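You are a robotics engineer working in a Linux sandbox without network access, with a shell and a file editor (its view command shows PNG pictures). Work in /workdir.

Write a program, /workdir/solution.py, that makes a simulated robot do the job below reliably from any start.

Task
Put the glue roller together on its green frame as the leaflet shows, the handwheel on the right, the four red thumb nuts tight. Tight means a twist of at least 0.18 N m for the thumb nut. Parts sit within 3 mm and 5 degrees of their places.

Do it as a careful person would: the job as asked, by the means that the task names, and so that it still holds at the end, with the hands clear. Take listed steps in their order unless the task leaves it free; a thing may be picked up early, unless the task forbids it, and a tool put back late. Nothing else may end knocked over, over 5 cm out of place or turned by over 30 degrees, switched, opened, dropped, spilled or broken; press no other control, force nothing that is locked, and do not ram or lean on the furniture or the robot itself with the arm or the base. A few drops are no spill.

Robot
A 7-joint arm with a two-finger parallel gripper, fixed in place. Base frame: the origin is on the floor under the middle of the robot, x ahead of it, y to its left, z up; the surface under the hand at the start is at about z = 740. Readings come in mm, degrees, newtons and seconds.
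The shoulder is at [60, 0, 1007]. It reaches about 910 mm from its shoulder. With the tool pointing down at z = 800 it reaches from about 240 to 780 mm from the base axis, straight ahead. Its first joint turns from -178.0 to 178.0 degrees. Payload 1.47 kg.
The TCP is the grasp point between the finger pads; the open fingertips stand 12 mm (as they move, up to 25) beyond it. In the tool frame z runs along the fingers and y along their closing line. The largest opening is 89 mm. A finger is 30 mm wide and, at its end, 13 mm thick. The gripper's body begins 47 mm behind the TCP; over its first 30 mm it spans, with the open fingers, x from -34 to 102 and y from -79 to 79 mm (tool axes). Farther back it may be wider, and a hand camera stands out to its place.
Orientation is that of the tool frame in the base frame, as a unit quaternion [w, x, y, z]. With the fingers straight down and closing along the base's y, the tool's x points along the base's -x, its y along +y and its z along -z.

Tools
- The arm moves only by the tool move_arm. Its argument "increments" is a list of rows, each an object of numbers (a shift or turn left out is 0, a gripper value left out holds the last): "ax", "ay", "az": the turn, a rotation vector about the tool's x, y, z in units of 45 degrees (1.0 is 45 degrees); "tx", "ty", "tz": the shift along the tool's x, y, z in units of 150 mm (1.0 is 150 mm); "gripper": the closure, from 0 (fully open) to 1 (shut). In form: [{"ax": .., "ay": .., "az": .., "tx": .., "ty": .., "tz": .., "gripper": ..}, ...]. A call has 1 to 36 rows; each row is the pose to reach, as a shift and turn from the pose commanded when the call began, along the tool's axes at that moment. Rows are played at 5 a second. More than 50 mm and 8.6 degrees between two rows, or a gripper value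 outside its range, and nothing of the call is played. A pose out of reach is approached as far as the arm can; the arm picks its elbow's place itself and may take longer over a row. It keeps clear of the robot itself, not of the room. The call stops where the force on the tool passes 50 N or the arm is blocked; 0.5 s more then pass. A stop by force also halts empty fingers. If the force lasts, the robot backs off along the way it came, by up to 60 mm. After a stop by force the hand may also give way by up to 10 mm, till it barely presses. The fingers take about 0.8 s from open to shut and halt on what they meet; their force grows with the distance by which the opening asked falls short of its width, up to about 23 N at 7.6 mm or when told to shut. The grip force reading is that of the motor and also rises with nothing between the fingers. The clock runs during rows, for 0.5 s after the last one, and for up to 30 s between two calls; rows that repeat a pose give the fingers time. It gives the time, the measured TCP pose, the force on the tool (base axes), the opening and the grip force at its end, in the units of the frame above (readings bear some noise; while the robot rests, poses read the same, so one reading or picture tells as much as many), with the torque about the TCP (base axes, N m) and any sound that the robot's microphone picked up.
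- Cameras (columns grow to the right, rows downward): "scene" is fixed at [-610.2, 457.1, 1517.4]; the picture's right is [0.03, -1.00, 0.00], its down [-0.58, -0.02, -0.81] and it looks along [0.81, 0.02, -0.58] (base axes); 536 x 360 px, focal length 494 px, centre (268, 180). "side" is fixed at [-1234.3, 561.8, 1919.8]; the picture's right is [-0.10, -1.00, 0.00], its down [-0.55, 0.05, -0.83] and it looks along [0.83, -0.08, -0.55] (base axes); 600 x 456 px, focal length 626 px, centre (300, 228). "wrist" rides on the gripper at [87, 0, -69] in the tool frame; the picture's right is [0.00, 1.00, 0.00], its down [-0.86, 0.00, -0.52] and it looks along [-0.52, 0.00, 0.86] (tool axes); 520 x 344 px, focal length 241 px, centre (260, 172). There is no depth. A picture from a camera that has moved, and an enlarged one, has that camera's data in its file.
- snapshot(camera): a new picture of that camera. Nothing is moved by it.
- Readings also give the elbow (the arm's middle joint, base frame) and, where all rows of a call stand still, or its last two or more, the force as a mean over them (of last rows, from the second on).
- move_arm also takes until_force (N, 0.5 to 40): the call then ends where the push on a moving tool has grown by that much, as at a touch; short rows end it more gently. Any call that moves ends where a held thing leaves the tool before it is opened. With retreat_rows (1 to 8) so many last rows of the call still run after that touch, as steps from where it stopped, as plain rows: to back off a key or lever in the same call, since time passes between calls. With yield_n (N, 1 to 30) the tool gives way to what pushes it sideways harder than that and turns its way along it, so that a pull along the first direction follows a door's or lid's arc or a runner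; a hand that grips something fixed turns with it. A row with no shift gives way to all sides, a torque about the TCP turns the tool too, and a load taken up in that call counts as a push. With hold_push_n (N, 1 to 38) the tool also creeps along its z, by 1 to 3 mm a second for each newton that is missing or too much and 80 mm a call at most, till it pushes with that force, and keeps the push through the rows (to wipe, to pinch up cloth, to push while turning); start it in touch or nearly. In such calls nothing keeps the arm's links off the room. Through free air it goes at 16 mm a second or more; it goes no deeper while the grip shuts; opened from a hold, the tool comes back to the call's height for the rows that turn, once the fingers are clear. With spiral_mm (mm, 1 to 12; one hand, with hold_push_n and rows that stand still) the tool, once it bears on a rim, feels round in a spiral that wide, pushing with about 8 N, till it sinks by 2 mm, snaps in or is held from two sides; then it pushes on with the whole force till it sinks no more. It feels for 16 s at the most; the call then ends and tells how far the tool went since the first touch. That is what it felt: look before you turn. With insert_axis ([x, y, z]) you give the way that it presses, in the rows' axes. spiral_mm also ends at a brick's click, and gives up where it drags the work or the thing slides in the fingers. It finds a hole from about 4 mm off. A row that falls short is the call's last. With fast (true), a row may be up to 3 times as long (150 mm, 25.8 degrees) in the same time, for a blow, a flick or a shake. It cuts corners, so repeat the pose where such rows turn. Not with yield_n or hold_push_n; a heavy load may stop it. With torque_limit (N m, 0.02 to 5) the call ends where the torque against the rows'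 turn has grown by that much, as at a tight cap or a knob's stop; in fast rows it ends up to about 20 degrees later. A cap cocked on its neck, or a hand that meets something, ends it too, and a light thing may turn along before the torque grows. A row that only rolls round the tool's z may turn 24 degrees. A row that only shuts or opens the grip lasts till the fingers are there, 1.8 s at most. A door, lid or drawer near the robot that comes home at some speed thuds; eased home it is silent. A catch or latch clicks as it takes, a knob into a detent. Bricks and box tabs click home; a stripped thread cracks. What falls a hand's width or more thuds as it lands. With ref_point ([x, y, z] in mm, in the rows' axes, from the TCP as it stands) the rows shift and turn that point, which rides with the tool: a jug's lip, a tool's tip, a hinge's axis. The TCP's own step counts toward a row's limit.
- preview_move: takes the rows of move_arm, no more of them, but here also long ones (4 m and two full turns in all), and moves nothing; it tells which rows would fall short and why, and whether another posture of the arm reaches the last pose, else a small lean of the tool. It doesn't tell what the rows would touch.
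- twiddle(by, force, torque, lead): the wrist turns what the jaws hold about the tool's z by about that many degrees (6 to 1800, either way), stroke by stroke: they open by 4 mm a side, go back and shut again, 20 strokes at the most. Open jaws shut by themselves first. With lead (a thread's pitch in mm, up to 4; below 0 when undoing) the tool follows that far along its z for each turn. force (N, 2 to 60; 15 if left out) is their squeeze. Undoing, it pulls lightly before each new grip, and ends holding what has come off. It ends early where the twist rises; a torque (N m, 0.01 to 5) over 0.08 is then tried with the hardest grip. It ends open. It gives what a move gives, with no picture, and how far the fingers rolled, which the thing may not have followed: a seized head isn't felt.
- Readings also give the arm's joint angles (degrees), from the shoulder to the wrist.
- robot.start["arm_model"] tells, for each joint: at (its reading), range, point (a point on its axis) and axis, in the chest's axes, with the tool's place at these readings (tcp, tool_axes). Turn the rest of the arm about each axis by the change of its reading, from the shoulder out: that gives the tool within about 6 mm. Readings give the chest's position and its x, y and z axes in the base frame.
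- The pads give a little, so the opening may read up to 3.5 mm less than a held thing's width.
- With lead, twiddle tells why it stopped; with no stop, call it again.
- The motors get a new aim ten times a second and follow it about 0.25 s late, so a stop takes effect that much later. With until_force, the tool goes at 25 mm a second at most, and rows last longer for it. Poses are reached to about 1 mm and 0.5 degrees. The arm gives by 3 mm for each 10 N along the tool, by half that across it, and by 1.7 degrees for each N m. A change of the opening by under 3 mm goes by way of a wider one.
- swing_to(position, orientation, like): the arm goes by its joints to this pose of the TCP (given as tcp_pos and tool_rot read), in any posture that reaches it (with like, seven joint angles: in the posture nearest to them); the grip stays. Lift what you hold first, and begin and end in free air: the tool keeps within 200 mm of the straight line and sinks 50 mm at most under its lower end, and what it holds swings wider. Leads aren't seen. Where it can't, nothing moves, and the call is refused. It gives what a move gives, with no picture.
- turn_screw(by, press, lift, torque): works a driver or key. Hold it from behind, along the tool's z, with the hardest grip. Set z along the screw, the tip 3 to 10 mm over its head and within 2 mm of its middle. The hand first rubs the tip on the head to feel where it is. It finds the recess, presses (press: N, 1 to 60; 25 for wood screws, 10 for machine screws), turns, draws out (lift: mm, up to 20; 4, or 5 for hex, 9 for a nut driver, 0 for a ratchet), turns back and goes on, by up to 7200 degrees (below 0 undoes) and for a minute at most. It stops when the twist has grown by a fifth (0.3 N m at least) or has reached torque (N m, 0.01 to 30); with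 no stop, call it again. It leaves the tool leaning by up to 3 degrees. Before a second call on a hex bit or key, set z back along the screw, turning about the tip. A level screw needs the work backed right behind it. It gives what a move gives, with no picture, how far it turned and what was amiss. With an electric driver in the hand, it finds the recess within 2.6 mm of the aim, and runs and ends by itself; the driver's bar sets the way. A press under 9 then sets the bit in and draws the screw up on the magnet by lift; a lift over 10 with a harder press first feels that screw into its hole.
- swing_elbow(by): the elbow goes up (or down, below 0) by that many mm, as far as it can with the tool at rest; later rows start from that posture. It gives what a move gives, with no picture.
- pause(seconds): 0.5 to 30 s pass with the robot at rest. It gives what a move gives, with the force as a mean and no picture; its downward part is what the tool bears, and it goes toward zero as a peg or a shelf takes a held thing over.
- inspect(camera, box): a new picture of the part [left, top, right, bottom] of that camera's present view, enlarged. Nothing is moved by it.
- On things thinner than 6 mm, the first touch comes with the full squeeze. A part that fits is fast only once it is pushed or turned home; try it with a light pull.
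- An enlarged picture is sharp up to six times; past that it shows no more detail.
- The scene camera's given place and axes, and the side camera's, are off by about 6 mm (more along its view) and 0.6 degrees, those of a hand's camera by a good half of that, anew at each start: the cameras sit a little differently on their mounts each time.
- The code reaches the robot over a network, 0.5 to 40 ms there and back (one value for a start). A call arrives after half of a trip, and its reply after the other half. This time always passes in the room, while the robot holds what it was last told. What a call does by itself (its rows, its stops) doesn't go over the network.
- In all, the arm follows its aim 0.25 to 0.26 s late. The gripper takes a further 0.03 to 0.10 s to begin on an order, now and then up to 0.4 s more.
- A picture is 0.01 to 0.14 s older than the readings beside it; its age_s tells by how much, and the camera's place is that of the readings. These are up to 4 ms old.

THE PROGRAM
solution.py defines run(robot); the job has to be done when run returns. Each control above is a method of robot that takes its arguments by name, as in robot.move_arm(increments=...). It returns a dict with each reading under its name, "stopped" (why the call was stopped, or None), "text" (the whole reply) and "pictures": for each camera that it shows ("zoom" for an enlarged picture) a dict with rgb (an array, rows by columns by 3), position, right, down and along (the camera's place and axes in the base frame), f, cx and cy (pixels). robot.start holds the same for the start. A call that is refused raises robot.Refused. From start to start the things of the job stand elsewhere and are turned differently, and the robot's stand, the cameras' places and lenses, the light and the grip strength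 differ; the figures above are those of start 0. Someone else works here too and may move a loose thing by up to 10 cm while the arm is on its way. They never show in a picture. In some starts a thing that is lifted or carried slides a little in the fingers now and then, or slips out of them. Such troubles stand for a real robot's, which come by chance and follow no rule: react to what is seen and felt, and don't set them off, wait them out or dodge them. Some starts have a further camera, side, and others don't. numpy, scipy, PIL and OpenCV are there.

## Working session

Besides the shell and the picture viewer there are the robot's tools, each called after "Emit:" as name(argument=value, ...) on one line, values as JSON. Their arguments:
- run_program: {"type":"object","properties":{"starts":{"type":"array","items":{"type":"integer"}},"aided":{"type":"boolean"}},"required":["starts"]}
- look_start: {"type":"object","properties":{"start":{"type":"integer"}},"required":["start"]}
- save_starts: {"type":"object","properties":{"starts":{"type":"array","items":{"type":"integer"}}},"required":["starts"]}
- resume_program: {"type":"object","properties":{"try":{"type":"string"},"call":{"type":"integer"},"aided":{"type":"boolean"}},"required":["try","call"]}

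Start 0 reads:
time: 0.0
tcp_pos: [214.9, 345.9, 1083.6]
tool_rot: [0.0, 0.0, 1.0, 0.0]
contact_force: [0.5, 0.0, -1.0]
wrist_torque: [-0.03, 0.01, -0.02]
finger_gap: 88.8
gripper_force: 0.1
joint angles: [65.6, -19.2, 0.3, 117.2, 0.1, 82.1, -114.2]
elbow: [39.6, -42.3, 1300.4]
chest position: [0.1, -0.1, 1007.0]
chest axes: [[1.0, -0.0002, 0.0], [0.0002, 1.0, 0.0], [0.0, 0.0, 1.0]]
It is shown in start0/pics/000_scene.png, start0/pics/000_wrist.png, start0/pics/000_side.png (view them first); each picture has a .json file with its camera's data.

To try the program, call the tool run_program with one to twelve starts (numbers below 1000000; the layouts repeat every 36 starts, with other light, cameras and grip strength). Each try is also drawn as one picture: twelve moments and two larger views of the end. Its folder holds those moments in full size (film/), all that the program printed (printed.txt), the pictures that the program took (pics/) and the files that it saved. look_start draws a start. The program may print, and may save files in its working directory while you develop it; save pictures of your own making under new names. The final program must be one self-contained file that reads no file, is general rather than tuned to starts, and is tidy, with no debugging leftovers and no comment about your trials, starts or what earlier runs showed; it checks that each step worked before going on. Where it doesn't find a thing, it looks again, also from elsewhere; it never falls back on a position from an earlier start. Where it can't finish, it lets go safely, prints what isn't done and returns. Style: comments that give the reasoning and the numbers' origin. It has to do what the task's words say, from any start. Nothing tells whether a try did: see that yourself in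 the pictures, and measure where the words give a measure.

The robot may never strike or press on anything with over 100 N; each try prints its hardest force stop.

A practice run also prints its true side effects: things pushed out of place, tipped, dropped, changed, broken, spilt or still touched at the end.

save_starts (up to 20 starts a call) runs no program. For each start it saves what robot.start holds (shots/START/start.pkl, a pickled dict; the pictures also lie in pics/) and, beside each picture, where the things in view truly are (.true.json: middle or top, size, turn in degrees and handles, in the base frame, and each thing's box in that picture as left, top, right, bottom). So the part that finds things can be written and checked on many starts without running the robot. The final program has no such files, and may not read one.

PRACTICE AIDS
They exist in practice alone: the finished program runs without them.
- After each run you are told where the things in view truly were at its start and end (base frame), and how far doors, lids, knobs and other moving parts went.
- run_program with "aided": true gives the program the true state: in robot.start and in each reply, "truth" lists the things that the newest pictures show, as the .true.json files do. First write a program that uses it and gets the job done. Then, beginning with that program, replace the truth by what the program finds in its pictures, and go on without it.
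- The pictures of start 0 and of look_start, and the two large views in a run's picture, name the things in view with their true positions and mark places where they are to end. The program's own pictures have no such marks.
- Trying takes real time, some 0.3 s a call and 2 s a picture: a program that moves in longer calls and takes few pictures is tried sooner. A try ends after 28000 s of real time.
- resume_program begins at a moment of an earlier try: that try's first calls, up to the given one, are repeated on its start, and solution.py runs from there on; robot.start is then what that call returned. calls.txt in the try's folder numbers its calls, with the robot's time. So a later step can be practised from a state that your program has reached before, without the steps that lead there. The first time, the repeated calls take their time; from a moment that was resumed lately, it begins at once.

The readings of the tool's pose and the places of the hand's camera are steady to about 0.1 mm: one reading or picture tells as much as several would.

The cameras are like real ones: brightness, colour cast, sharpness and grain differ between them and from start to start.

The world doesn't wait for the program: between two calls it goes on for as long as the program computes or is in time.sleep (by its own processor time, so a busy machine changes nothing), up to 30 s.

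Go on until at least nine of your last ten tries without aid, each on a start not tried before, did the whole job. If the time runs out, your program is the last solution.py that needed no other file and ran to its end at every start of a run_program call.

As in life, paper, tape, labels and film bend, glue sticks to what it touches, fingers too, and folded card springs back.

```bash
cd /workdir; ls -laR . | head -50; cat start0/pics/*.json; nproc; free -g; python3 -V
```

```text
.:
total 16
drwxr-xr-x  4 agent agent 4096 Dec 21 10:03 .
drwxr-xr-x 22 root  root  4096 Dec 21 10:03 ..
drwxr-xr-x  2 agent agent 4096 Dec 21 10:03 pics
drwxr-xr-x  3 agent agent 4096 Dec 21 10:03 start0

./pics:
total 8
drwxr-xr-x 2 agent agent 4096 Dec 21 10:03 .
drwxr-xr-x 4 agent agent 4096 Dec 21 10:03 ..

./start0:
total 12
drwxr-xr-x 3 agent agent 4096 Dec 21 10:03 .
drwxr-xr-x 4 agent agent 4096 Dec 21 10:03 ..
drwxr-xr-x 2 agent agent 4096 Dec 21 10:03 pics

./start0/pics:
total 904
drwxr-xr-x 2 agent agent   4096 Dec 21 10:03 .
drwxr-xr-x 3 agent agent   4096 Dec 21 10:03 ..
-rw-r--r-- 1 agent agent    196 Jan  1  1970 000_scene.json
-rw-r--r-- 1 agent agent 289304 Jan  1  1970 000_scene.png
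-rw-r--r-- 1 agent agent    197 Jan  1  1970 000_side.json
-rw-r--r-- 1 agent agent 363129 Jan  1  1970 000_side.png
-rw-r--r-- 1 agent agent    195 Jan  1  1970 000_wrist.json
-rw-r--r-- 1 agent agent 248994 Jan  1  1970 000_wrist.png
{"position": [-610.2, 457.1, 1517.4], "right": [0.0293, -0.9996, 0.0], "down": [-0.5819, -0.0171, -0.8131], "along": [0.8128, 0.0238, -0.5821], "f": 494.5, "cx": 268.0, "cy": 180.0, "age_s": 0.02}{"position": [-1234.3, 561.8, 1919.8], "right": [-0.0976, -0.9952, 0.0], "down": [-0.5521, 0.0542, -0.832], "along": [0.828, -0.0812, -0.5548], "f": 626.4, "cx": 300.0, "cy": 228.0, "age_s": 0.017}{"position": [127.9, 346.3, 1152.2], "right": [-0.0004, 1.0, -0.0015], "down": [0.8556, 0.0012, 0.5178], "along": [0.5178, -0.0011, -0.8556], "f": 241.1, "cx": 260.0, "cy": 172.0, "age_s": 0.031}2
               total        used        free      shared  buff/cache   available
Mem:               3           0           3           0           0           3
Swap:              0           0           0
Python 3.13.15
```

View /workdir/start0/pics/000_scene.png

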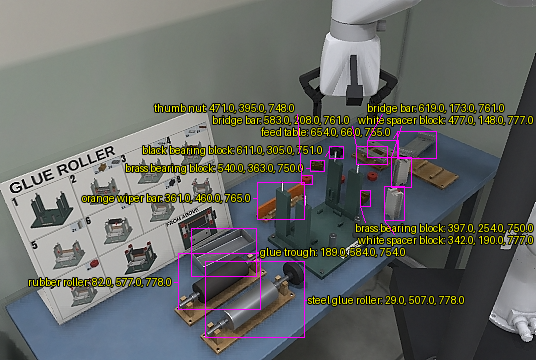

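View /workdir/start0/pics/000_wrist.png

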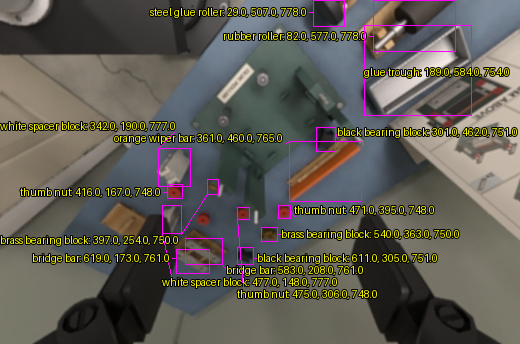

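View /workdir/start0/pics/000_side.png

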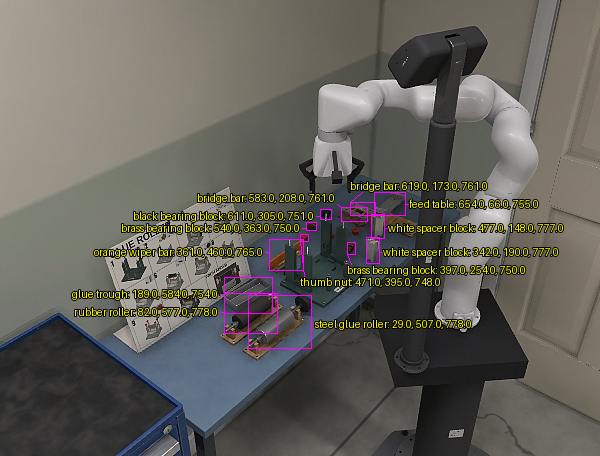

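Emit:
save_starts(starts=[0,1,2,3,4,5,6,7,8,9,10,11,12,13,14,15,16,17,18,19])

```text
shots/0: start.pkl, pics/000_scene.true.json, pics/000_wrist.true.json, pics/000_side.true.json
shots/1: start.pkl, pics/000_scene.true.json, pics/000_wrist.true.json, pics/000_side.true.json
shots/2: start.pkl, pics/000_scene.true.json, pics/000_wrist.true.json, pics/000_side.true.json
shots/3: start.pkl, pics/000_scene.true.json, pics/000_wrist.true.json, pics/000_side.true.json
shots/4: start.pkl, pics/000_scene.true.json, pics/000_wrist.true.json, pics/000_side.true.json
shots/5: start.pkl, pics/000_scene.true.json, pics/000_wrist.true.json, pics/000_side.true.json
shots/6: start.pkl, pics/000_scene.true.json, pics/000_wrist.true.json, pics/000_side.true.json
shots/7: start.pkl, pics/000_scene.true.json, pics/000_wrist.true.json, pics/000_side.true.json
shots/8: start.pkl, pics/000_scene.true.json, pics/000_wrist.true.json, pics/000_side.true.json
shots/9: start.pkl, pics/000_scene.true.json, pics/000_wrist.true.json, pics/000_side.true.json
shots/10: start.pkl, pics/000_scene.true.json, pics/000_wrist.true.json, pics/000_side.true.json
shots/11: start.pkl, pics/000_scene.true.json, pics/000_wrist.true.json, pics/000_side.true.json
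shots/12: start.pkl, pics/000_scene.true.json, pics/000_wrist.true.json, pics/000_side.true.json
shots/13: start.pkl, pics/000_scene.true.json, pics/000_wrist.true.json, pics/000_side.true.json
shots/14: start.pkl, pics/000_scene.true.json, pics/000_wrist.true.json, pics/000_side.true.json
shots/15: start.pkl, pics/000_scene.true.json, pics/000_wrist.true.json, pics/000_side.true.json
shots/16: start.pkl, pics/000_scene.true.json, pics/000_wrist.true.json, pics/000_side.true.json
shots/17: start.pkl, pics/000_scene.true.json, pics/000_wrist.true.json, pics/000_side.true.json
shots/18: start.pkl, pics/000_scene.true.json, pics/000_wrist.true.json, pics/000_side.true.json
shots/19: start.pkl, pics/000_scene.true.json, pics/000_wrist.true.json, pics/000_side.true.json
```

```bash
cd /workdir; ls -R shots | head -40; cat shots/0/pics/*scene.true.json
```

```text
shots:
0
1
10
11
12
13
14
15
16
17
18
19
2
3
4
5
6
7
8
9

shots/0:
pics
start.pkl

shots/0/pics:
000_scene.json
000_scene.png
000_scene.true.json
000_side.json
000_side.png
000_side.true.json
000_wrist.json
000_wrist.png
000_wrist.true.json

shots/1:
pics
start.pkl
{"time_s": 0.0, "things": [{"name": "steel glue roller", "centre": [29.0, 507.0, 778.0], "size": [226.0, 52.0, 52.0], "yaw": -45.0, "tilt": 9, "foot_top_z": [748.0, 808.0], "box": [205, 261, 304, 337]}, {"name": "rubber roller", "centre": [82.0, 577.0, 778.0], "size": [202.0, 44.0, 44.0], "yaw": -45.0, "tilt": 9, "foot_top_z": [753.0, 803.0], "box": [178, 253, 260, 309]}, {"name": "glue trough", "centre": [189.0, 584.0, 754.0], "size": [136.0, 58.0, 28.0], "yaw": -51.0, "tilt": 0, "foot_top_z": [740.0, 768.0], "box": [191, 228, 256, 276]}, {"name": "feed table", "centre": [654.0, 66.0, 755.0], "size": [132.0, 54.0, 20.0], "yaw": -40.0, "tilt": 8, "foot_top_z":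 [740.0, 769.0], "box": [397, 131, 436, 158]}, {"name": "orange wiper bar", "centre": [361.0, 460.0, 765.0], "size": [156.0, 6.0, 34.0], "yaw": -45.0, "tilt": 0, "foot_top_z": [748.0, 782.0], "box": [257, 182, 304, 219]}, {"name": "brass bearing block", "centre": [397.0, 254.0, 750.0], "size": [20.0, 34.0, 20.0], "yaw": -127.0, "tilt": 0, "foot_top_z": [740.0, 760.0], "box": [360, 190, 370, 206]}, {"name": "white spacer block", "centre": [477.0, 148.0, 777.0], "size": [20.0, 34.0, 74.0], "yaw": 28.0, "tilt": 0, "foot_top_z": [740.0, 814.0], "box": [391, 157, 411, 187]}, {"name": "black bearing block", "centre": [611.0, 305.0, 751.0], "size": [20.0, 34.0, 22.0], "yaw": 149.0, "tilt": 0, "foot_top_z": [740.0, 762.0], "box": [329, 146, 343, 158]}, {"name": "bridge bar", "centre": [583.0, 208.0, 761.0], "size": [20.0, 94.0, 9.0], "yaw": -45.0, "tilt": 0, "foot_top_z": [757.0, 766.0], "box": [356, 146, 387, 164]}, {"name": "brass bearing block", "centre": [540.0, 363.0, 750.0], "size": [20.0, 34.0, 20.0], "yaw": -11.0, "tilt": 0, "foot_top_z": [740.0, 760.0], "box": [310, 160, 324, 171]}, {"name": "white spacer block", "centre": [342.0, 190.0, 777.0], "size": [20.0, 34.0, 74.0], "yaw": -61.0, "tilt": 0, "foot_top_z": [740.0, 814.0], "box": [384, 186, 404, 220]}, {"name": "black bearing block", "centre": [301.0, 462.0, 751.0], "size": [20.0, 34.0, 22.0], "yaw": 77.0, "tilt": 0, "foot_top_z": [740.0, 762.0]}, {"name": "bridge bar", "centre": [619.0, 173.0, 761.0], "size": [20.0, 94.0, 9.0], "yaw": -45.0, "tilt": 0, "foot_top_z": [757.0, 766.0], "box": [367, 140, 398, 157]}, {"name": "thumb nut", "centre": [475.0, 306.0, 748.0], "size": [27.0, 27.0, 17.0], "yaw": 75.0, "tilt": 0, "foot_top_z": [740.0, 757.0]}, {"name": "thumb nut", "centre": [416.0, 167.0, 748.0], "size": [27.0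, 27.0, 17.0], "yaw": -60.0, "tilt": 0, "foot_top_z": [740.0, 757.0]}, {"name": "thumb nut", "centre": [471.0, 395.0, 748.0], "size": [27.0, 27.0, 17.0], "yaw": -159.0, "tilt": 0, "foot_top_z": [740.0, 757.0], "box": [301, 175, 312, 184]}]}
```

```bash
cd /workdir; cat > /tmp/a.py <<'E'
import pickle, json, numpy as np
from PIL import Image
s=pickle.load(open('shots/0/start.pkl','rb'))
for k,v in s.items():
    if k=='pictures':
        for c,p in v.items(): print(c,{a:(b if a!='rgb' else b.shape) for a,b in p.items()})
    else: print(k,':',v)
for i in range(20):
    s=pickle.load(open(f'shots/{i}/start.pkl','rb'))
    print(i,s['tcp_pos'],s['tool_rot'],[ (c,p['rgb'].shape,p['f']) for c,p in s['pictures'].items()], s.get('chest_position'))
ims=[Image.open(f'shots/{i}/pics/000_scene.png').resize((480,322)) for i in range(20)]
W=Image.new('RGB',(480*4,322*5))
for i,im in enumerate(ims): W.paste(im,((i%4)*480,(i//4)*322))
W.save('pics/scenes.png')
ims=[Image.open(f'shots/{i}/pics/000_wrist.png').resize((480,322)) for i in range(20)]
for i,im in enumerate(ims): W.paste(im,((i%4)*480,(i//4)*322))
W.save('pics/wrists.png')
E
python3 /tmp/a.py; pip list 2>/dev/null; which gcc g++ cc
```

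```text
stopped : None
text : time: 0.0
tcp_pos: [214.9, 345.9, 1083.6]
tool_rot: [0.0, 0.0, 1.0, 0.0]
contact_force: [0.5, 0.0, -1.0]
wrist_torque: [-0.03, 0.01, -0.02]
finger_gap: 88.8
gripper_force: 0.1
joint angles: [65.6, -19.2, 0.3, 117.2, 0.1, 82.1, -114.2]
elbow: [39.6, -42.3, 1300.4]
chest position: [0.1, -0.1, 1007.0]
chest axes: [[1.0, -0.0002, 0.0], [0.0002, 1.0, 0.0], [0.0, 0.0, 1.0]]
time : 0.0
tcp_pos : [214.9, 345.9, 1083.6]
tool_rot : [0.0, 0.0, 1.0, 0.0]
contact_force : [0.5, 0.0, -1.0]
wrist_torque : [-0.03, 0.01, -0.02]
finger_gap : 88.8
gripper_force : 0.1
joint angles : [65.6, -19.2, 0.3, 117.2, 0.1, 82.1, -114.2]
elbow : [39.6, -42.3, 1300.4]
chest position : [0.1, -0.1, 1007.0]
chest axes : [[1.0, -0.0002, 0.0], [0.0002, 1.0, 0.0], [0.0, 0.0, 1.0]]
scene {'position': array([-610.2,  457.1, 1517.4]), 'right': array([ 0.0293, -0.9996,  0.    ]), 'down': array([-0.5819, -0.0171, -0.8131]), 'along': array([ 0.8128,  0.0238, -0.5821]), 'f': 494.5, 'cx': 268.0, 'cy': 180.0, 'age_s': 0.02, 'rgb': (360, 536, 3)}
wrist {'position': array([ 127.9,  346.3, 1152.2]), 'right': array([-4.0e-04,  1.0e+00, -1.5e-03]), 'down': array([0.8556, 0.0012, 0.5178]), 'along': array([ 0.5178, -0.0011, -0.8556]), 'f': 241.1, 'cx': 260.0, 'cy': 172.0, 'age_s': 0.031, 'rgb': (344, 520, 3)}
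side {'position': array([-1234.3,   561.8,  1919.8]), 'right': array([-0.0976, -0.9952,  0.    ]), 'down': array([-0.5521,  0.0542, -0.832 ]), 'along': array([ 0.828 , -0.0812, -0.5548]), 'f': 626.4, 'cx': 300.0, 'cy': 228.0, 'age_s': 0.017, 'rgb': (456, 600, 3)}
arm_model : {'at': [65.59, -19.24, 0.27, 117.18, 0.09, 82.06, -114.16], 'range': [[-175.0, 175.0], [-116.0, 118.0], [-175.0, 175.0], [-3.0, 181.0], [-175.0, 175.0], [-95.0, 178.0], [-175.0, 175.0]], 'point': [[60.0, 0.0, 0.0], [60.0, 0.0, 0.0], [20.1, -87.9, 276.6], [40.4, -42.7, 293.9], [183.5, 276.6, 323.4], [183.5, 276.6, 323.4], [214.7, 346.0, 226.4]], 'axis': [[0.0, 0.0, 1.0], [-0.9106, 0.4133, 0.0], [-0.1362, -0.3, 0.9442], [-0.9124, 0.4093, -0.0015], [0.4056, 0.9036, -0.1381], [-0.9123, 0.4095, 0.0], [0.0, 0.0, -1.0]], 'slides': [False, False, False, False, False, False, False], 'tcp': [214.7, 346.0, 76.6], 'tool_axes': [[-1.0, 0.0002, 0.0], [0.0002, 1.0, 0.0], [0.0, 0.0, -1.0]]}
0 [214.9, 345.9, 1083.6] [0.0, 0.0, 1.0, 0.0] [('scene', (360, 536, 3), 494.5), ('wrist', (344, 520, 3), 241.1), ('side', (456, 600, 3), 626.4)] None
1 [214.9, 307.6, 1158.0] [0.0, 0.0, 1.0, 0.0] [('scene', (360, 536, 3), 494.5), ('wrist', (344, 520, 3), 241.1), ('side', (456, 600, 3), 576.2)] None
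2 [337.7, 281.5, 1160.6] [0.0, 0.0, 1.0, 0.0] [('scene', (360, 536, 3), 415.5), ('wrist', (344, 520, 3), 241.1), ('side', (456, 600, 3), 626.4)] None
3 [397.5, 84.8, 1113.6] [0.0, 0.0, 1.0, 0.0] [('scene', (360, 536, 3), 419.4), ('wrist', (344, 520, 3), 241.1), ('side', (456, 600, 3), 626.4)] None
4 [237.4, 342.7, 1084.9] [0.0, 0.0, 1.0, 0.0] [('scene', (360, 536, 3), 482.2), ('wrist', (344, 520, 3), 241.1), ('side', (456, 600, 3), 626.4)] None
5 [440.6, 285.2, 1137.6] [0.0, 0.0, 1.0, 0.0] [('scene', (360, 536, 3), 460.0), ('wrist', (344, 520, 3), 241.1), ('side', (456, 600, 3), 626.4)] None
6 [426.5, -210.4, 1059.6] [0.0, 0.0, 1.0, 0.0] [('scene', (360, 536, 3), 418.6), ('wrist', (344, 520, 3), 241.1), ('side', (456, 600, 3), 626.4)] None
7 [390.7, 248.3, 1095.8] [0.0, 0.0, 1.0, 0.0] [('scene', (360, 536, 3), 402.3), ('wrist', (344, 520, 3), 241.1), ('side', (456, 600, 3), 626.4)] None
8 [356.0, 295.7, 1136.5] [0.0, 0.0, 1.0, 0.0] [('scene', (360, 536, 3), 443.9), ('wrist', (344, 520, 3), 241.1), ('side', (456, 600, 3), 626.4)] None
9 [446.1, 171.9, 1131.7] [0.001, 0.001, 1.0, 0.0] [('scene', (360, 536, 3), 494.5), ('wrist', (344, 520, 3), 241.1), ('side', (456, 600, 3), 626.4)] None
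10 [203.4, 374.1, 1080.7] [0.0, 0.0, 1.0, 0.0] [('scene', (360, 536, 3), 483.6), ('wrist', (344, 520, 3), 241.1), ('side', (456, 600, 3), 626.4)] None
11 [407.1, 5.7, 1110.4] [0.0, 0.0, 1.0, 0.0] [('scene', (360, 536, 3), 452.6), ('wrist', (344, 520, 3), 241.1), ('side', (456, 600, 3), 626.4)] None
12 [388.7, 49.5, 1143.6] [0.0, 0.0, 1.0, 0.0] [('scene', (360, 536, 3), 386.4), ('wrist', (344, 520, 3), 241.1), ('side', (456, 600, 3), 626.4)] None
13 [164.0, 342.4, 1111.4] [0.0, 0.0, 1.0, 0.0] [('scene', (360, 536, 3), 492.2), ('wrist', (344, 520, 3), 241.1), ('side', (456, 600, 3), 594.2)] None
14 [459.2, -75.2, 1123.2] [0.0, 0.0, 1.0, 0.0] [('scene', (360, 536, 3), 494.5), ('wrist', (344, 520, 3), 241.1), ('side', (456, 600, 3), 373.1)] None
15 [475.7, 242.1, 1143.6] [0.0, 0.0, 1.0, 0.0] [('scene', (360, 536, 3), 415.8), ('wrist', (344, 520, 3), 241.1), ('side', (456, 600, 3), 433.2)] None
16 [402.7, 294.6, 1124.4] [0.0, 0.0, 1.0, 0.0] [('scene', (360, 536, 3), 449.1), ('wrist', (344, 520, 3), 241.1), ('side', (456, 600, 3), 626.4)] None
17 [323.0, 240.9, 1152.1] [0.0, 0.0, 1.0, 0.0] [('scene', (360, 536, 3), 414.2), ('wrist', (344, 520, 3), 241.1), ('side', (456, 600, 3), 626.4)] None
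18 [282.2, -417.5, 1146.8] [0.0, 0.0, 1.0, 0.0] [('scene', (360, 536, 3), 494.5), ('wrist', (344, 520, 3), 241.1), ('side', (456, 600, 3), 626.4)] None
19 [407.2, 191.1, 1123.1] [0.001, 0.0, 1.0, 0.0] [('scene', (360, 536, 3), 391.7), ('wrist', (344, 520, 3), 241.1), ('side', (456, 600, 3), 626.4)] Nonewhich: no gcc in (/usr/local/sbin:/usr/local/bin:/usr/sbin:/usr/bin:/sbin:/bin)
which: no g++ in (/usr/local/sbin:/usr/local/bin:/usr/sbin:/usr/bin:/sbin:/bin)
which: no cc in (/usr/local/sbin:/usr/local/bin:/usr/sbin:/usr/bin:/sbin:/bin)
```

View /workdir/pics/scenes.png

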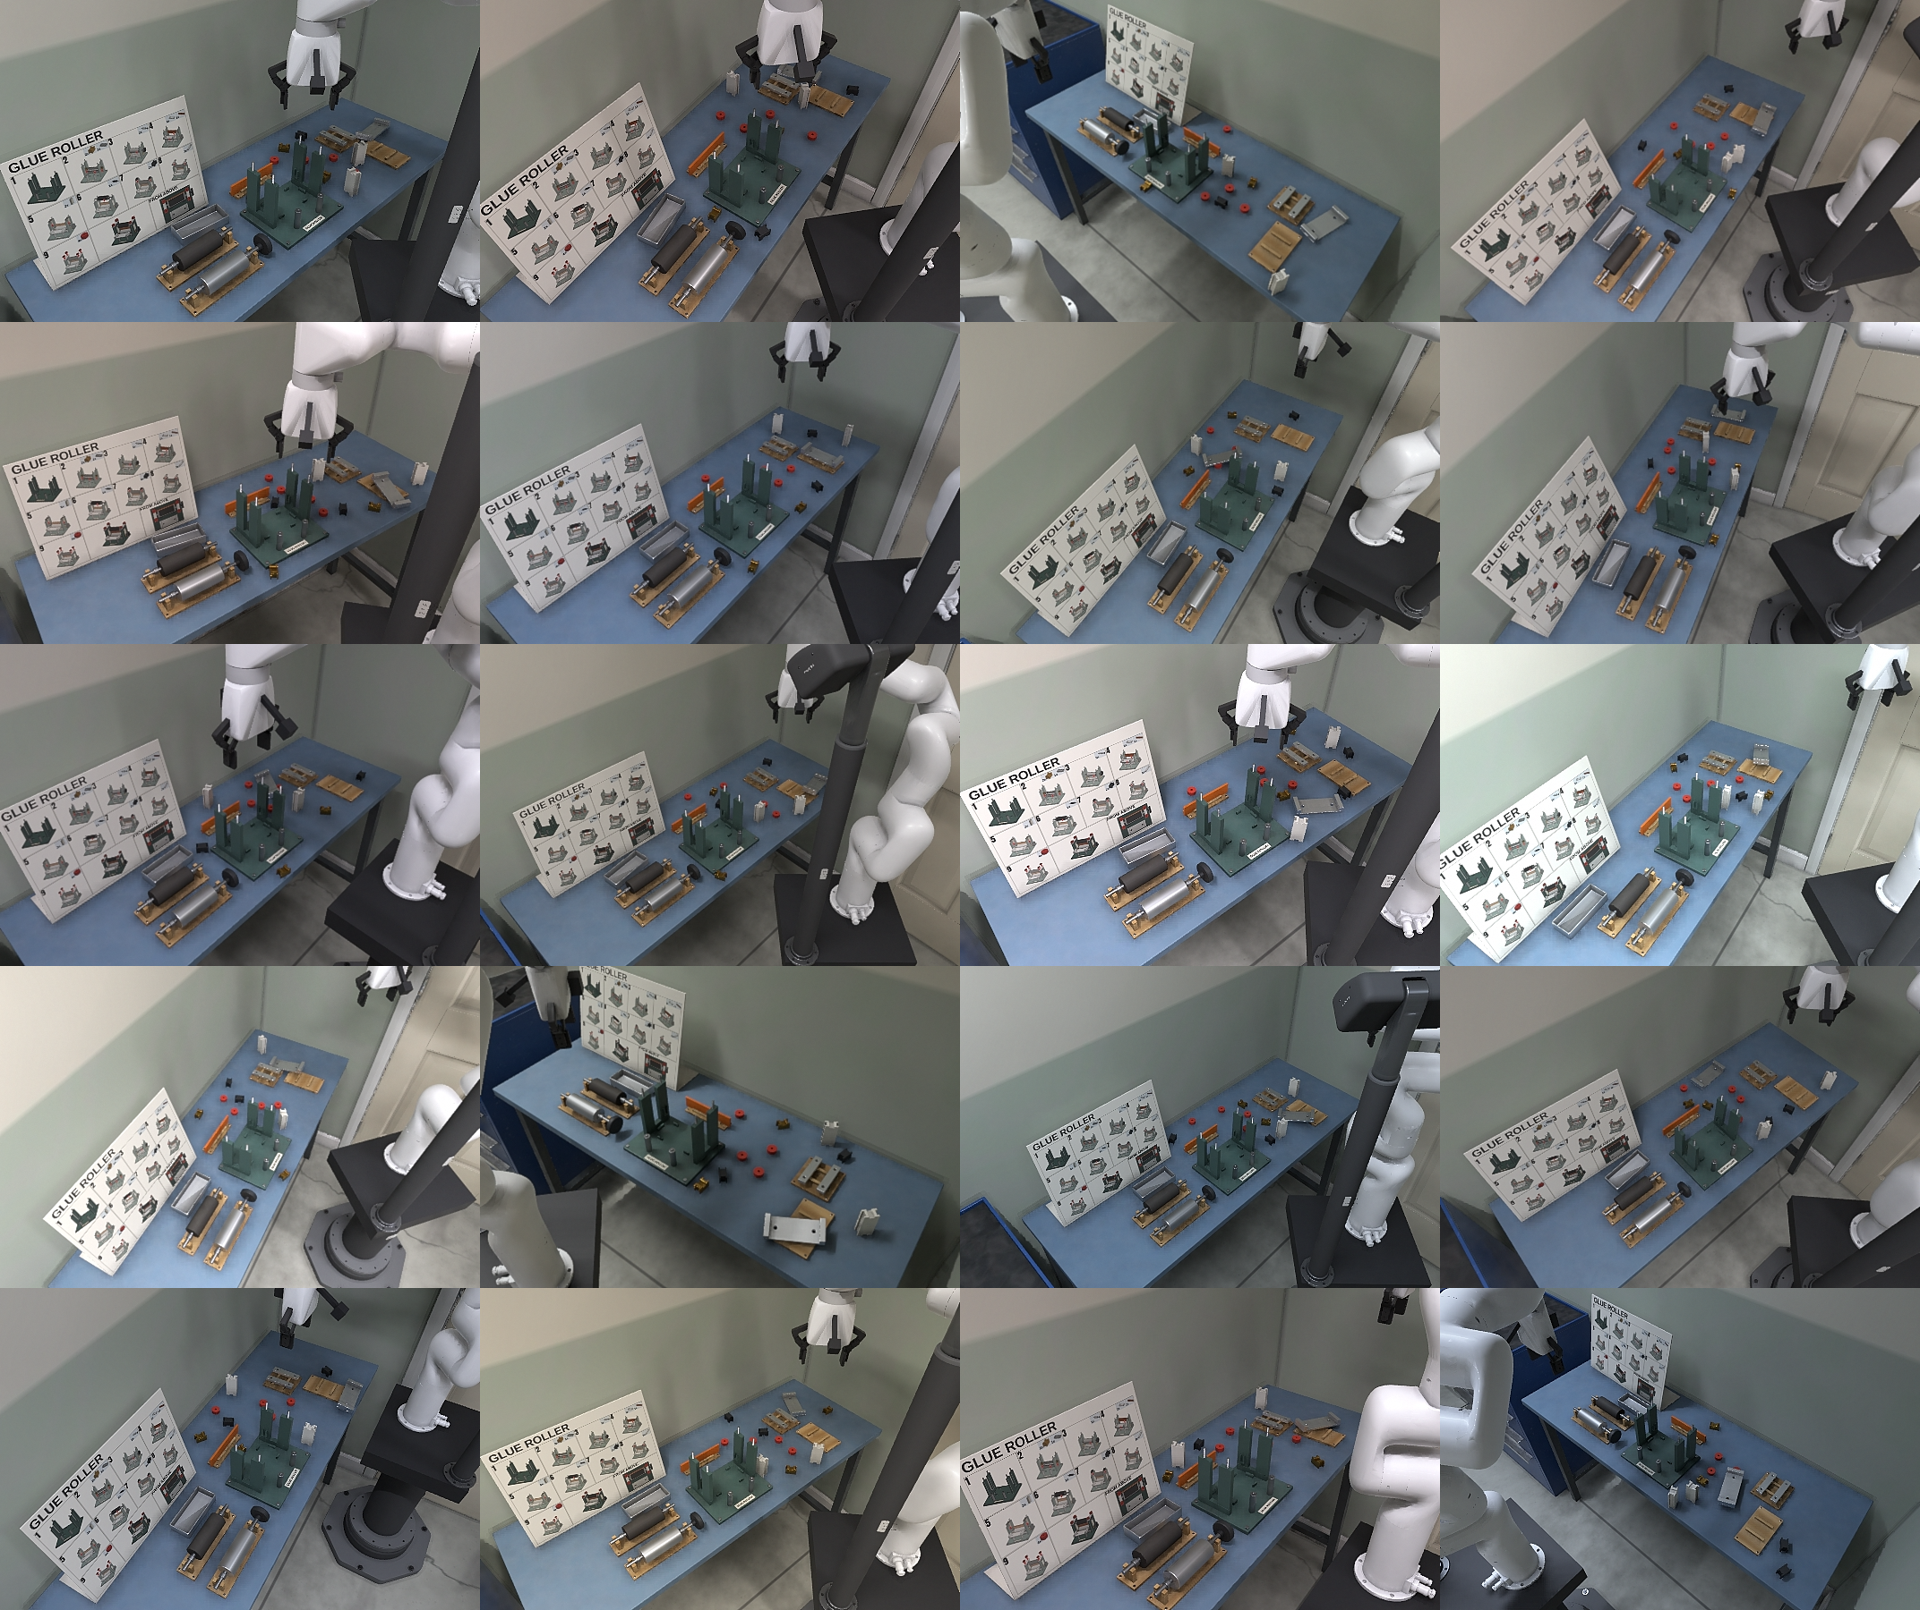

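View /workdir/pics/wrists.png

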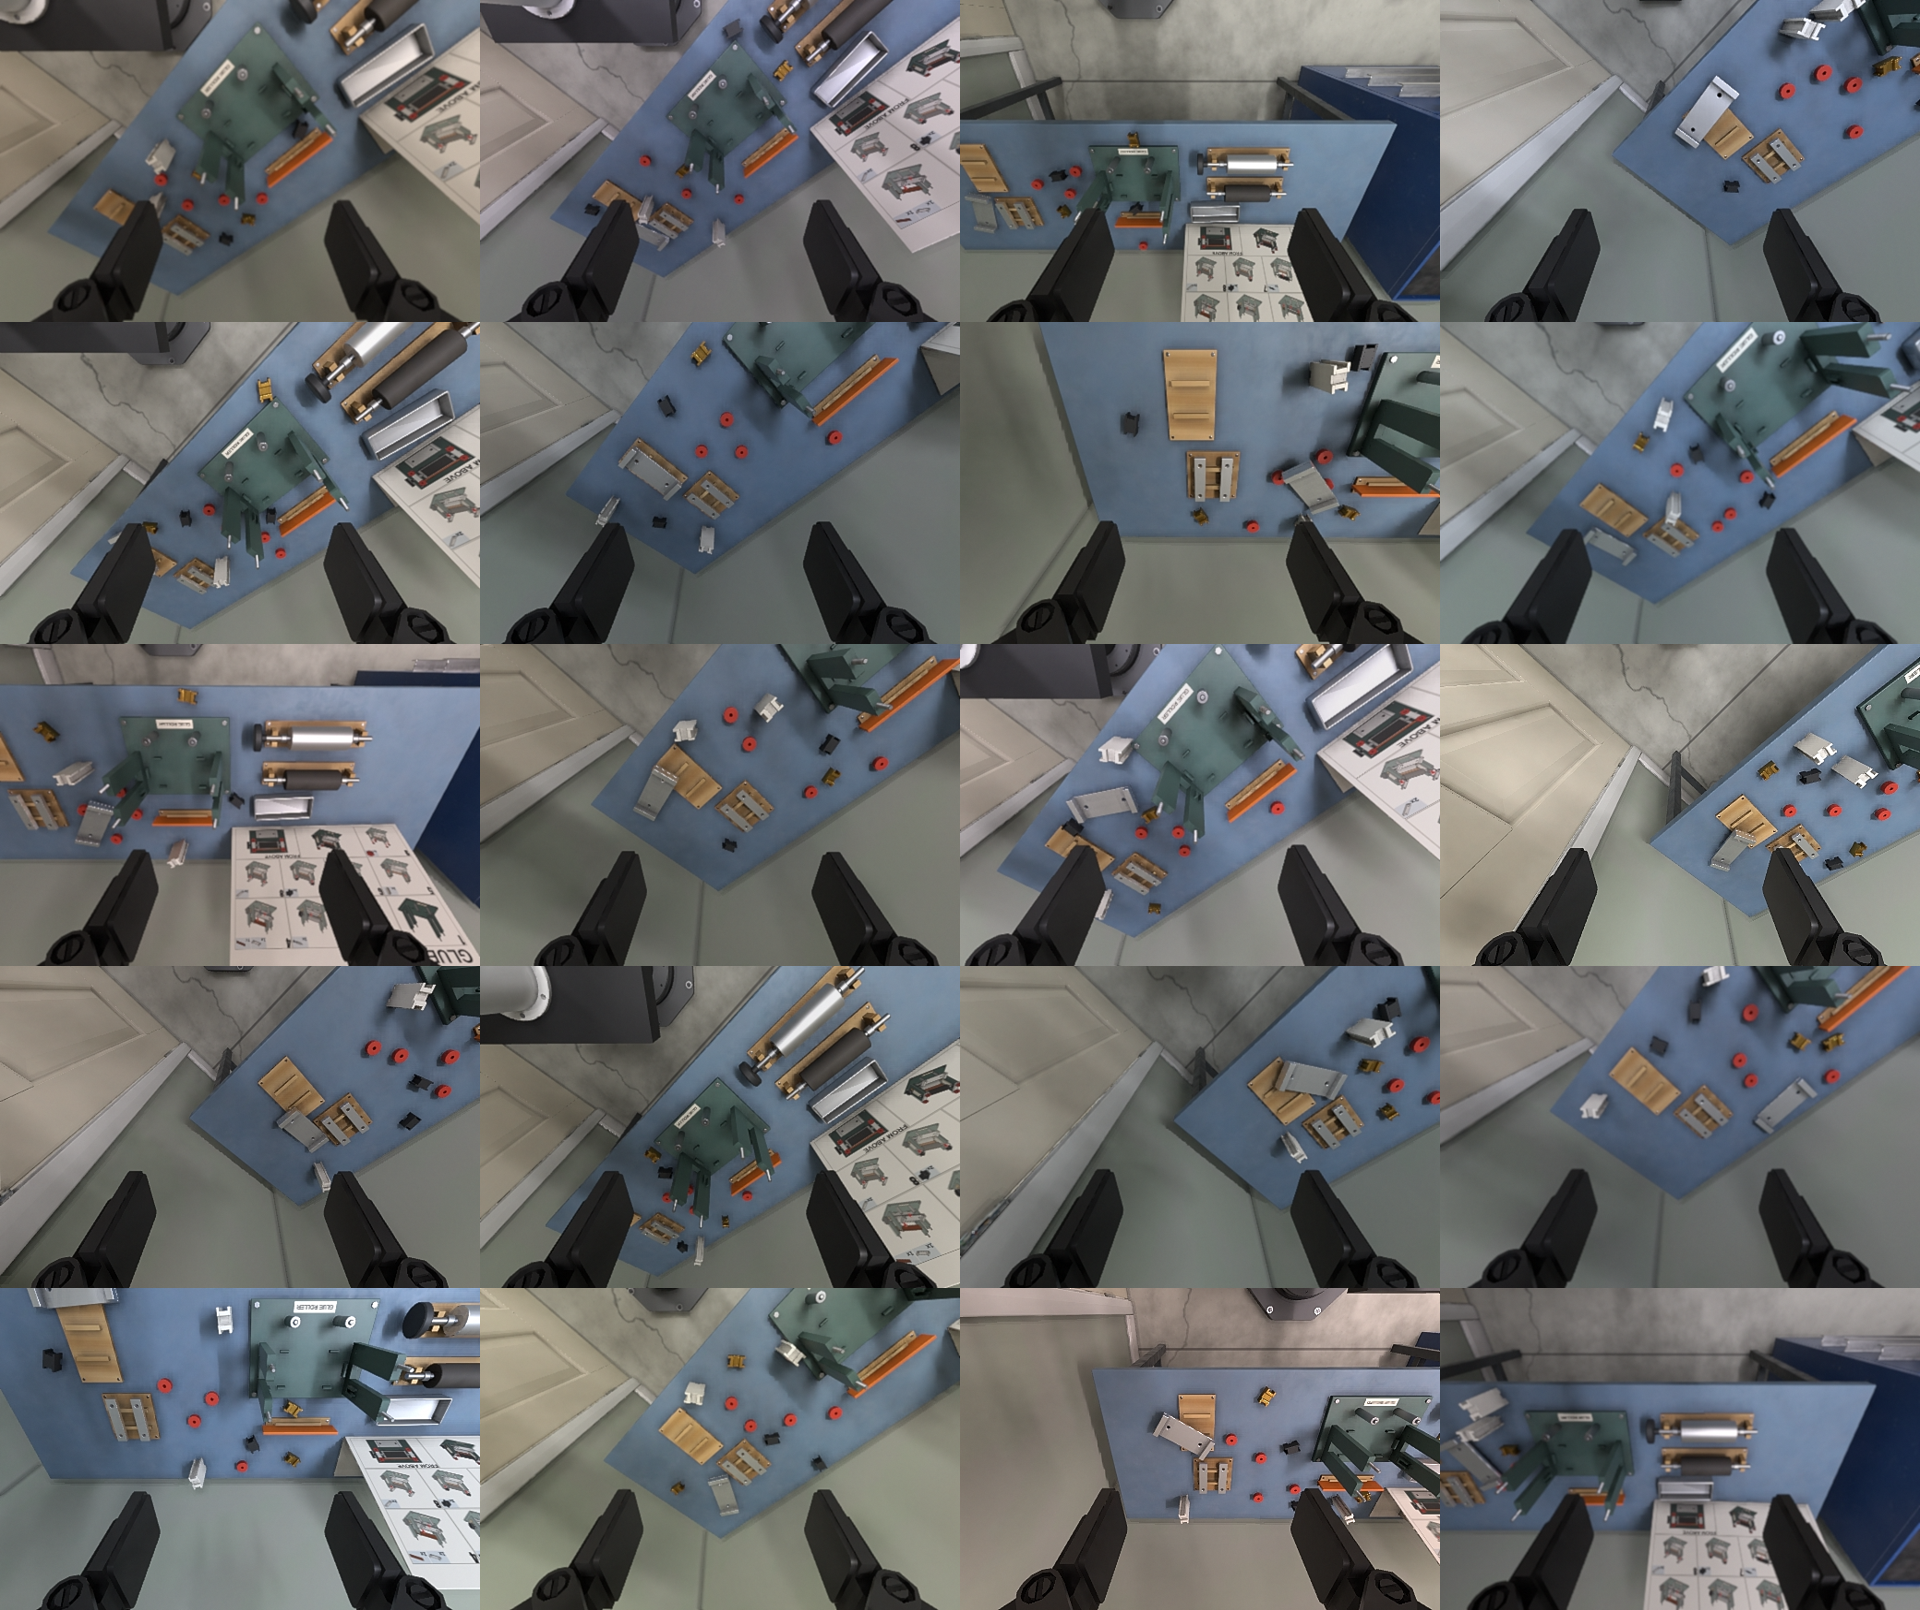

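Emit:
save_starts(starts=[20,21,22,23,24,25,26,27,28,29,30,31,32,33,34,35])

```text
shots/20: start.pkl, pics/000_scene.true.json, pics/000_wrist.true.json, pics/000_side.true.json
shots/21: start.pkl, pics/000_scene.true.json, pics/000_wrist.true.json, pics/000_side.true.json
shots/22: start.pkl, pics/000_scene.true.json, pics/000_wrist.true.json, pics/000_side.true.json
shots/23: start.pkl, pics/000_scene.true.json, pics/000_wrist.true.json, pics/000_side.true.json
shots/24: start.pkl, pics/000_scene.true.json, pics/000_wrist.true.json, pics/000_side.true.json
shots/25: start.pkl, pics/000_scene.true.json, pics/000_wrist.true.json, pics/000_side.true.json
shots/26: start.pkl, pics/000_scene.true.json, pics/000_wrist.true.json, pics/000_side.true.json
shots/27: start.pkl, pics/000_scene.true.json, pics/000_wrist.true.json, pics/000_side.true.json
shots/28: start.pkl, pics/000_scene.true.json, pics/000_wrist.true.json, pics/000_side.true.json
shots/29: start.pkl, pics/000_scene.true.json, pics/000_wrist.true.json, pics/000_side.true.json
shots/30: start.pkl, pics/000_scene.true.json, pics/000_wrist.true.json, pics/000_side.true.json
shots/31: start.pkl, pics/000_scene.true.json, pics/000_wrist.true.json, pics/000_side.true.json
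shots/32: start.pkl, pics/000_scene.true.json, pics/000_wrist.true.json, pics/000_side.true.json
shots/33: start.pkl, pics/000_scene.true.json, pics/000_wrist.true.json, pics/000_side.true.json
shots/34: start.pkl, pics/000_scene.true.json, pics/000_wrist.true.json, pics/000_side.true.json
shots/35: start.pkl, pics/000_scene.true.json, pics/000_wrist.true.json, pics/000_side.true.json
```

```bash
cd /workdir; cat > solution.py <<'E'
import numpy as np
from PIL import Image
def run(robot):
    print(robot.start.get('truth'))
    for i,b in enumerate([[0,100,120,190],[110,100,230,190],[0,160,120,250],[110,160,230,250],[20,220,140,310],[120,190,240,280],[260,150,380,280]]):
        r=robot.inspect(camera='scene',box=b)
        p=r['pictures']['zoom']
        print({k:(v if k!='rgb' else v.shape) for k,v in p.items()})
        print(r['text'])
    r=robot.inspect(camera='wrist',box=[180,20,370,220])
    p=r['pictures']['zoom']
    print({k:(v if k!='rgb' else v.shape) for k,v in p.items()})
    r=robot.inspect(camera='wrist',box=[0,0,520,344])
    p=r['pictures']['zoom']
    print({k:(v if k!='rgb' else v.shape) for k,v in p.items()})
    r=robot.move_arm(increments=[{'tz':0.01}])
    print(r['text'], r['pictures'].keys())
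E
```

```text
(no output)
```

Emit:
run_program(starts=[0], aided=true)

```text
start 0: the program ran to its end; ended at 1 s after 10 calls; force stops 0; side effects: none; picture: runs/003_start0/film.png
truly, at the start (base frame, mm): steel glue roller middle [29.0, 507.0, 778.0], turned -45.0 degrees; rubber roller middle [82.0, 577.0, 778.0], turned -45.0 degrees; glue trough middle [189.0, 584.0, 754.0], turned -51.0 degrees; feed table middle [654.0, 66.0, 755.0], turned -40.0 degrees; orange wiper bar middle [361.0, 460.0, 765.0], turned -45.0 degrees; brass bearing block middle [397.0, 254.0, 750.0], turned -127.0 degrees; white spacer block middle [477.0, 148.0, 777.0], turned 28.0 degrees; black bearing block middle [611.0, 305.0, 751.0], turned 149.0 degrees; bridge bar middle [583.0, 208.0, 761.0], turned -45.0 degrees; brass bearing block middle [540.0, 363.0, 750.0], turned -11.0 degrees; white spacer block middle [342.0, 190.0, 777.0], turned -61.0 degrees; black bearing block middle [301.0, 462.0, 751.0], turned 77.0 degrees; bridge bar middle [619.0, 173.0, 761.0], turned -45.0 degrees; thumb nut middle [475.0, 306.0, 748.0], turned 75.0 degrees; thumb nut middle [416.0, 167.0, 748.0], turned -60.0 degrees; thumb nut middle [471.0, 395.0, 748.0], turned -159.0 degrees
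truly, at the end (base frame, mm): steel glue roller middle [29.0, 507.0, 778.0], turned -45.0 degrees; rubber roller middle [82.0, 577.0, 778.0], turned -45.0 degrees; glue trough middle [189.0, 584.0, 754.0], turned -51.0 degrees; feed table middle [654.0, 66.0, 755.0], turned -40.0 degrees; orange wiper bar middle [361.0, 460.0, 765.0], turned -45.0 degrees; brass bearing block middle [397.0, 254.0, 750.0], turned -127.0 degrees; white spacer block middle [477.0, 148.0, 777.0], turned 28.0 degrees; black bearing block middle [611.0, 305.0, 751.0], turned 149.0 degrees; bridge bar middle [583.0, 208.0, 761.0], turned -45.0 degrees; brass bearing block middle [540.0, 363.0, 750.0], turned -11.0 degrees; white spacer block middle [342.0, 190.0, 777.0], turned -61.0 degrees; black bearing block middle [301.0, 462.0, 751.0], turned 77.0 degrees; bridge bar middle [619.0, 173.0, 761.0], turned -45.0 degrees; thumb nut middle [475.0, 306.0, 748.0], turned 75.0 degrees; thumb nut middle [416.0, 167.0, 748.0], turned -60.0 degrees; thumb nut middle [471.0, 395.0, 748.0], turned -159.0 degrees
s; it has an f, cx and cy of its own
{'position': array([-610.2,  457.1, 1517.4]), 'right': array([ 0.0293, -0.9996,  0.    ]), 'down': array([-0.5819, -0.0171, -0.8131]), 'along': array([ 0.8128,  0.0238, -0.5821]), 'f': 1978.2, 'cx': 1072.0, 'cy': 80.0, 'age_s': 0.014, 'rgb': (360, 536, 3)}
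4.00 times; it has an f, cx and cy of its own
{'position': array([-610.2,  457.1, 1517.4]), 'right': array([ 0.0293, -0.9996,  0.    ]), 'down': array([-0.5819, -0.0171, -0.8131]), 'along': array([ 0.8128,  0.0238, -0.5821]), 'f': 1978.2, 'cx': 660.0, 'cy': 80.0, 'age_s': 0.024, 'rgb': (360, 536, 3)}
4.00 times; it has an f, cx and cy of its own
{'position': array([-610.2,  457.1, 1517.4]), 'right': array([ 0.0293, -0.9996,  0.    ]), 'down': array([-0.5819, -0.0171, -0.8131]), 'along': array([ 0.8128,  0.0238, -0.5821]), 'f': 1978.2, 'cx': 1020.0, 'cy': -160.0, 'age_s': 0.034, 'rgb': (360, 536, 3)}
4.00 times; it has an f, cx and cy of its own
{'position': array([-610.2,  457.1, 1517.4]), 'right': array([ 0.0293, -0.9996,  0.    ]), 'down': array([-0.5819, -0.0171, -0.8131]), 'along': array([ 0.8128,  0.0238, -0.5821]), 'f': 1978.2, 'cx': 620.0, 'cy': -40.0, 'age_s': 0.044, 'rgb': (360, 536, 3)}
4.00 times; it has an f, cx and cy of its own
{'position': array([-610.2,  457.1, 1517.4]), 'right': array([ 0.0293, -0.9996,  0.    ]), 'down': array([-0.5819, -0.0171, -0.8131]), 'along': array([ 0.8128,  0.0238, -0.5821]), 'f': 1369.5, 'cx': 124.0, 'cy': 83.1, 'age_s': 0.021, 'rgb': (360, 536, 3)}
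2.77 times; it has an f, cx and cy of its own
{'position': array([ 127.9,  346.2, 1152.2]), 'right': array([-8.0e-04,  1.0e+00, -1.5e-03]), 'down': array([0.8554, 0.0015, 0.5181]), 'along': array([ 0.5181, -0.0009, -0.8554]), 'f': 414.7, 'cx': 234.2, 'cy': 261.4, 'age_s': 0.019, 'rgb': (344, 520, 3)}
{'position': array([ 127.9,  346.2, 1152.2]), 'right': array([-8.0e-04,  1.0e+00, -1.4e-03]), 'down': array([0.8554, 0.0015, 0.5181]), 'along': array([ 0.5181, -0.0009, -0.8554]), 'f': 241.1, 'cx': 260.0, 'cy': 172.0, 'age_s': 0.029, 'rgb': (344, 520, 3)}
time: 0.8
tcp_pos: [214.9, 346.0, 1082.3]
tool_rot: [0.0, 0.0, 1.0, 0.0]
contact_force: [-0.6, 0.1, -0.1]
wrist_torque: [-0.01, 0.0, -0.03]
finger_gap: 88.8
gripper_force: 0.1
joint angles: [65.6, -19.2, 0.3, 117.4, 0.1, 81.9, -114.2]
elbow: [39.6, -42.3, 1300.4]
joints allow a turn about the tool's z of: [310.0, -60.0]
chest position: [0.1, -0.1, 1007.0]
chest axes: [[1.0, 0.0, 0.0], [0.0, 1.0, 0.0], [0.0, 0.0, 1.0]] dict_keys([])
```

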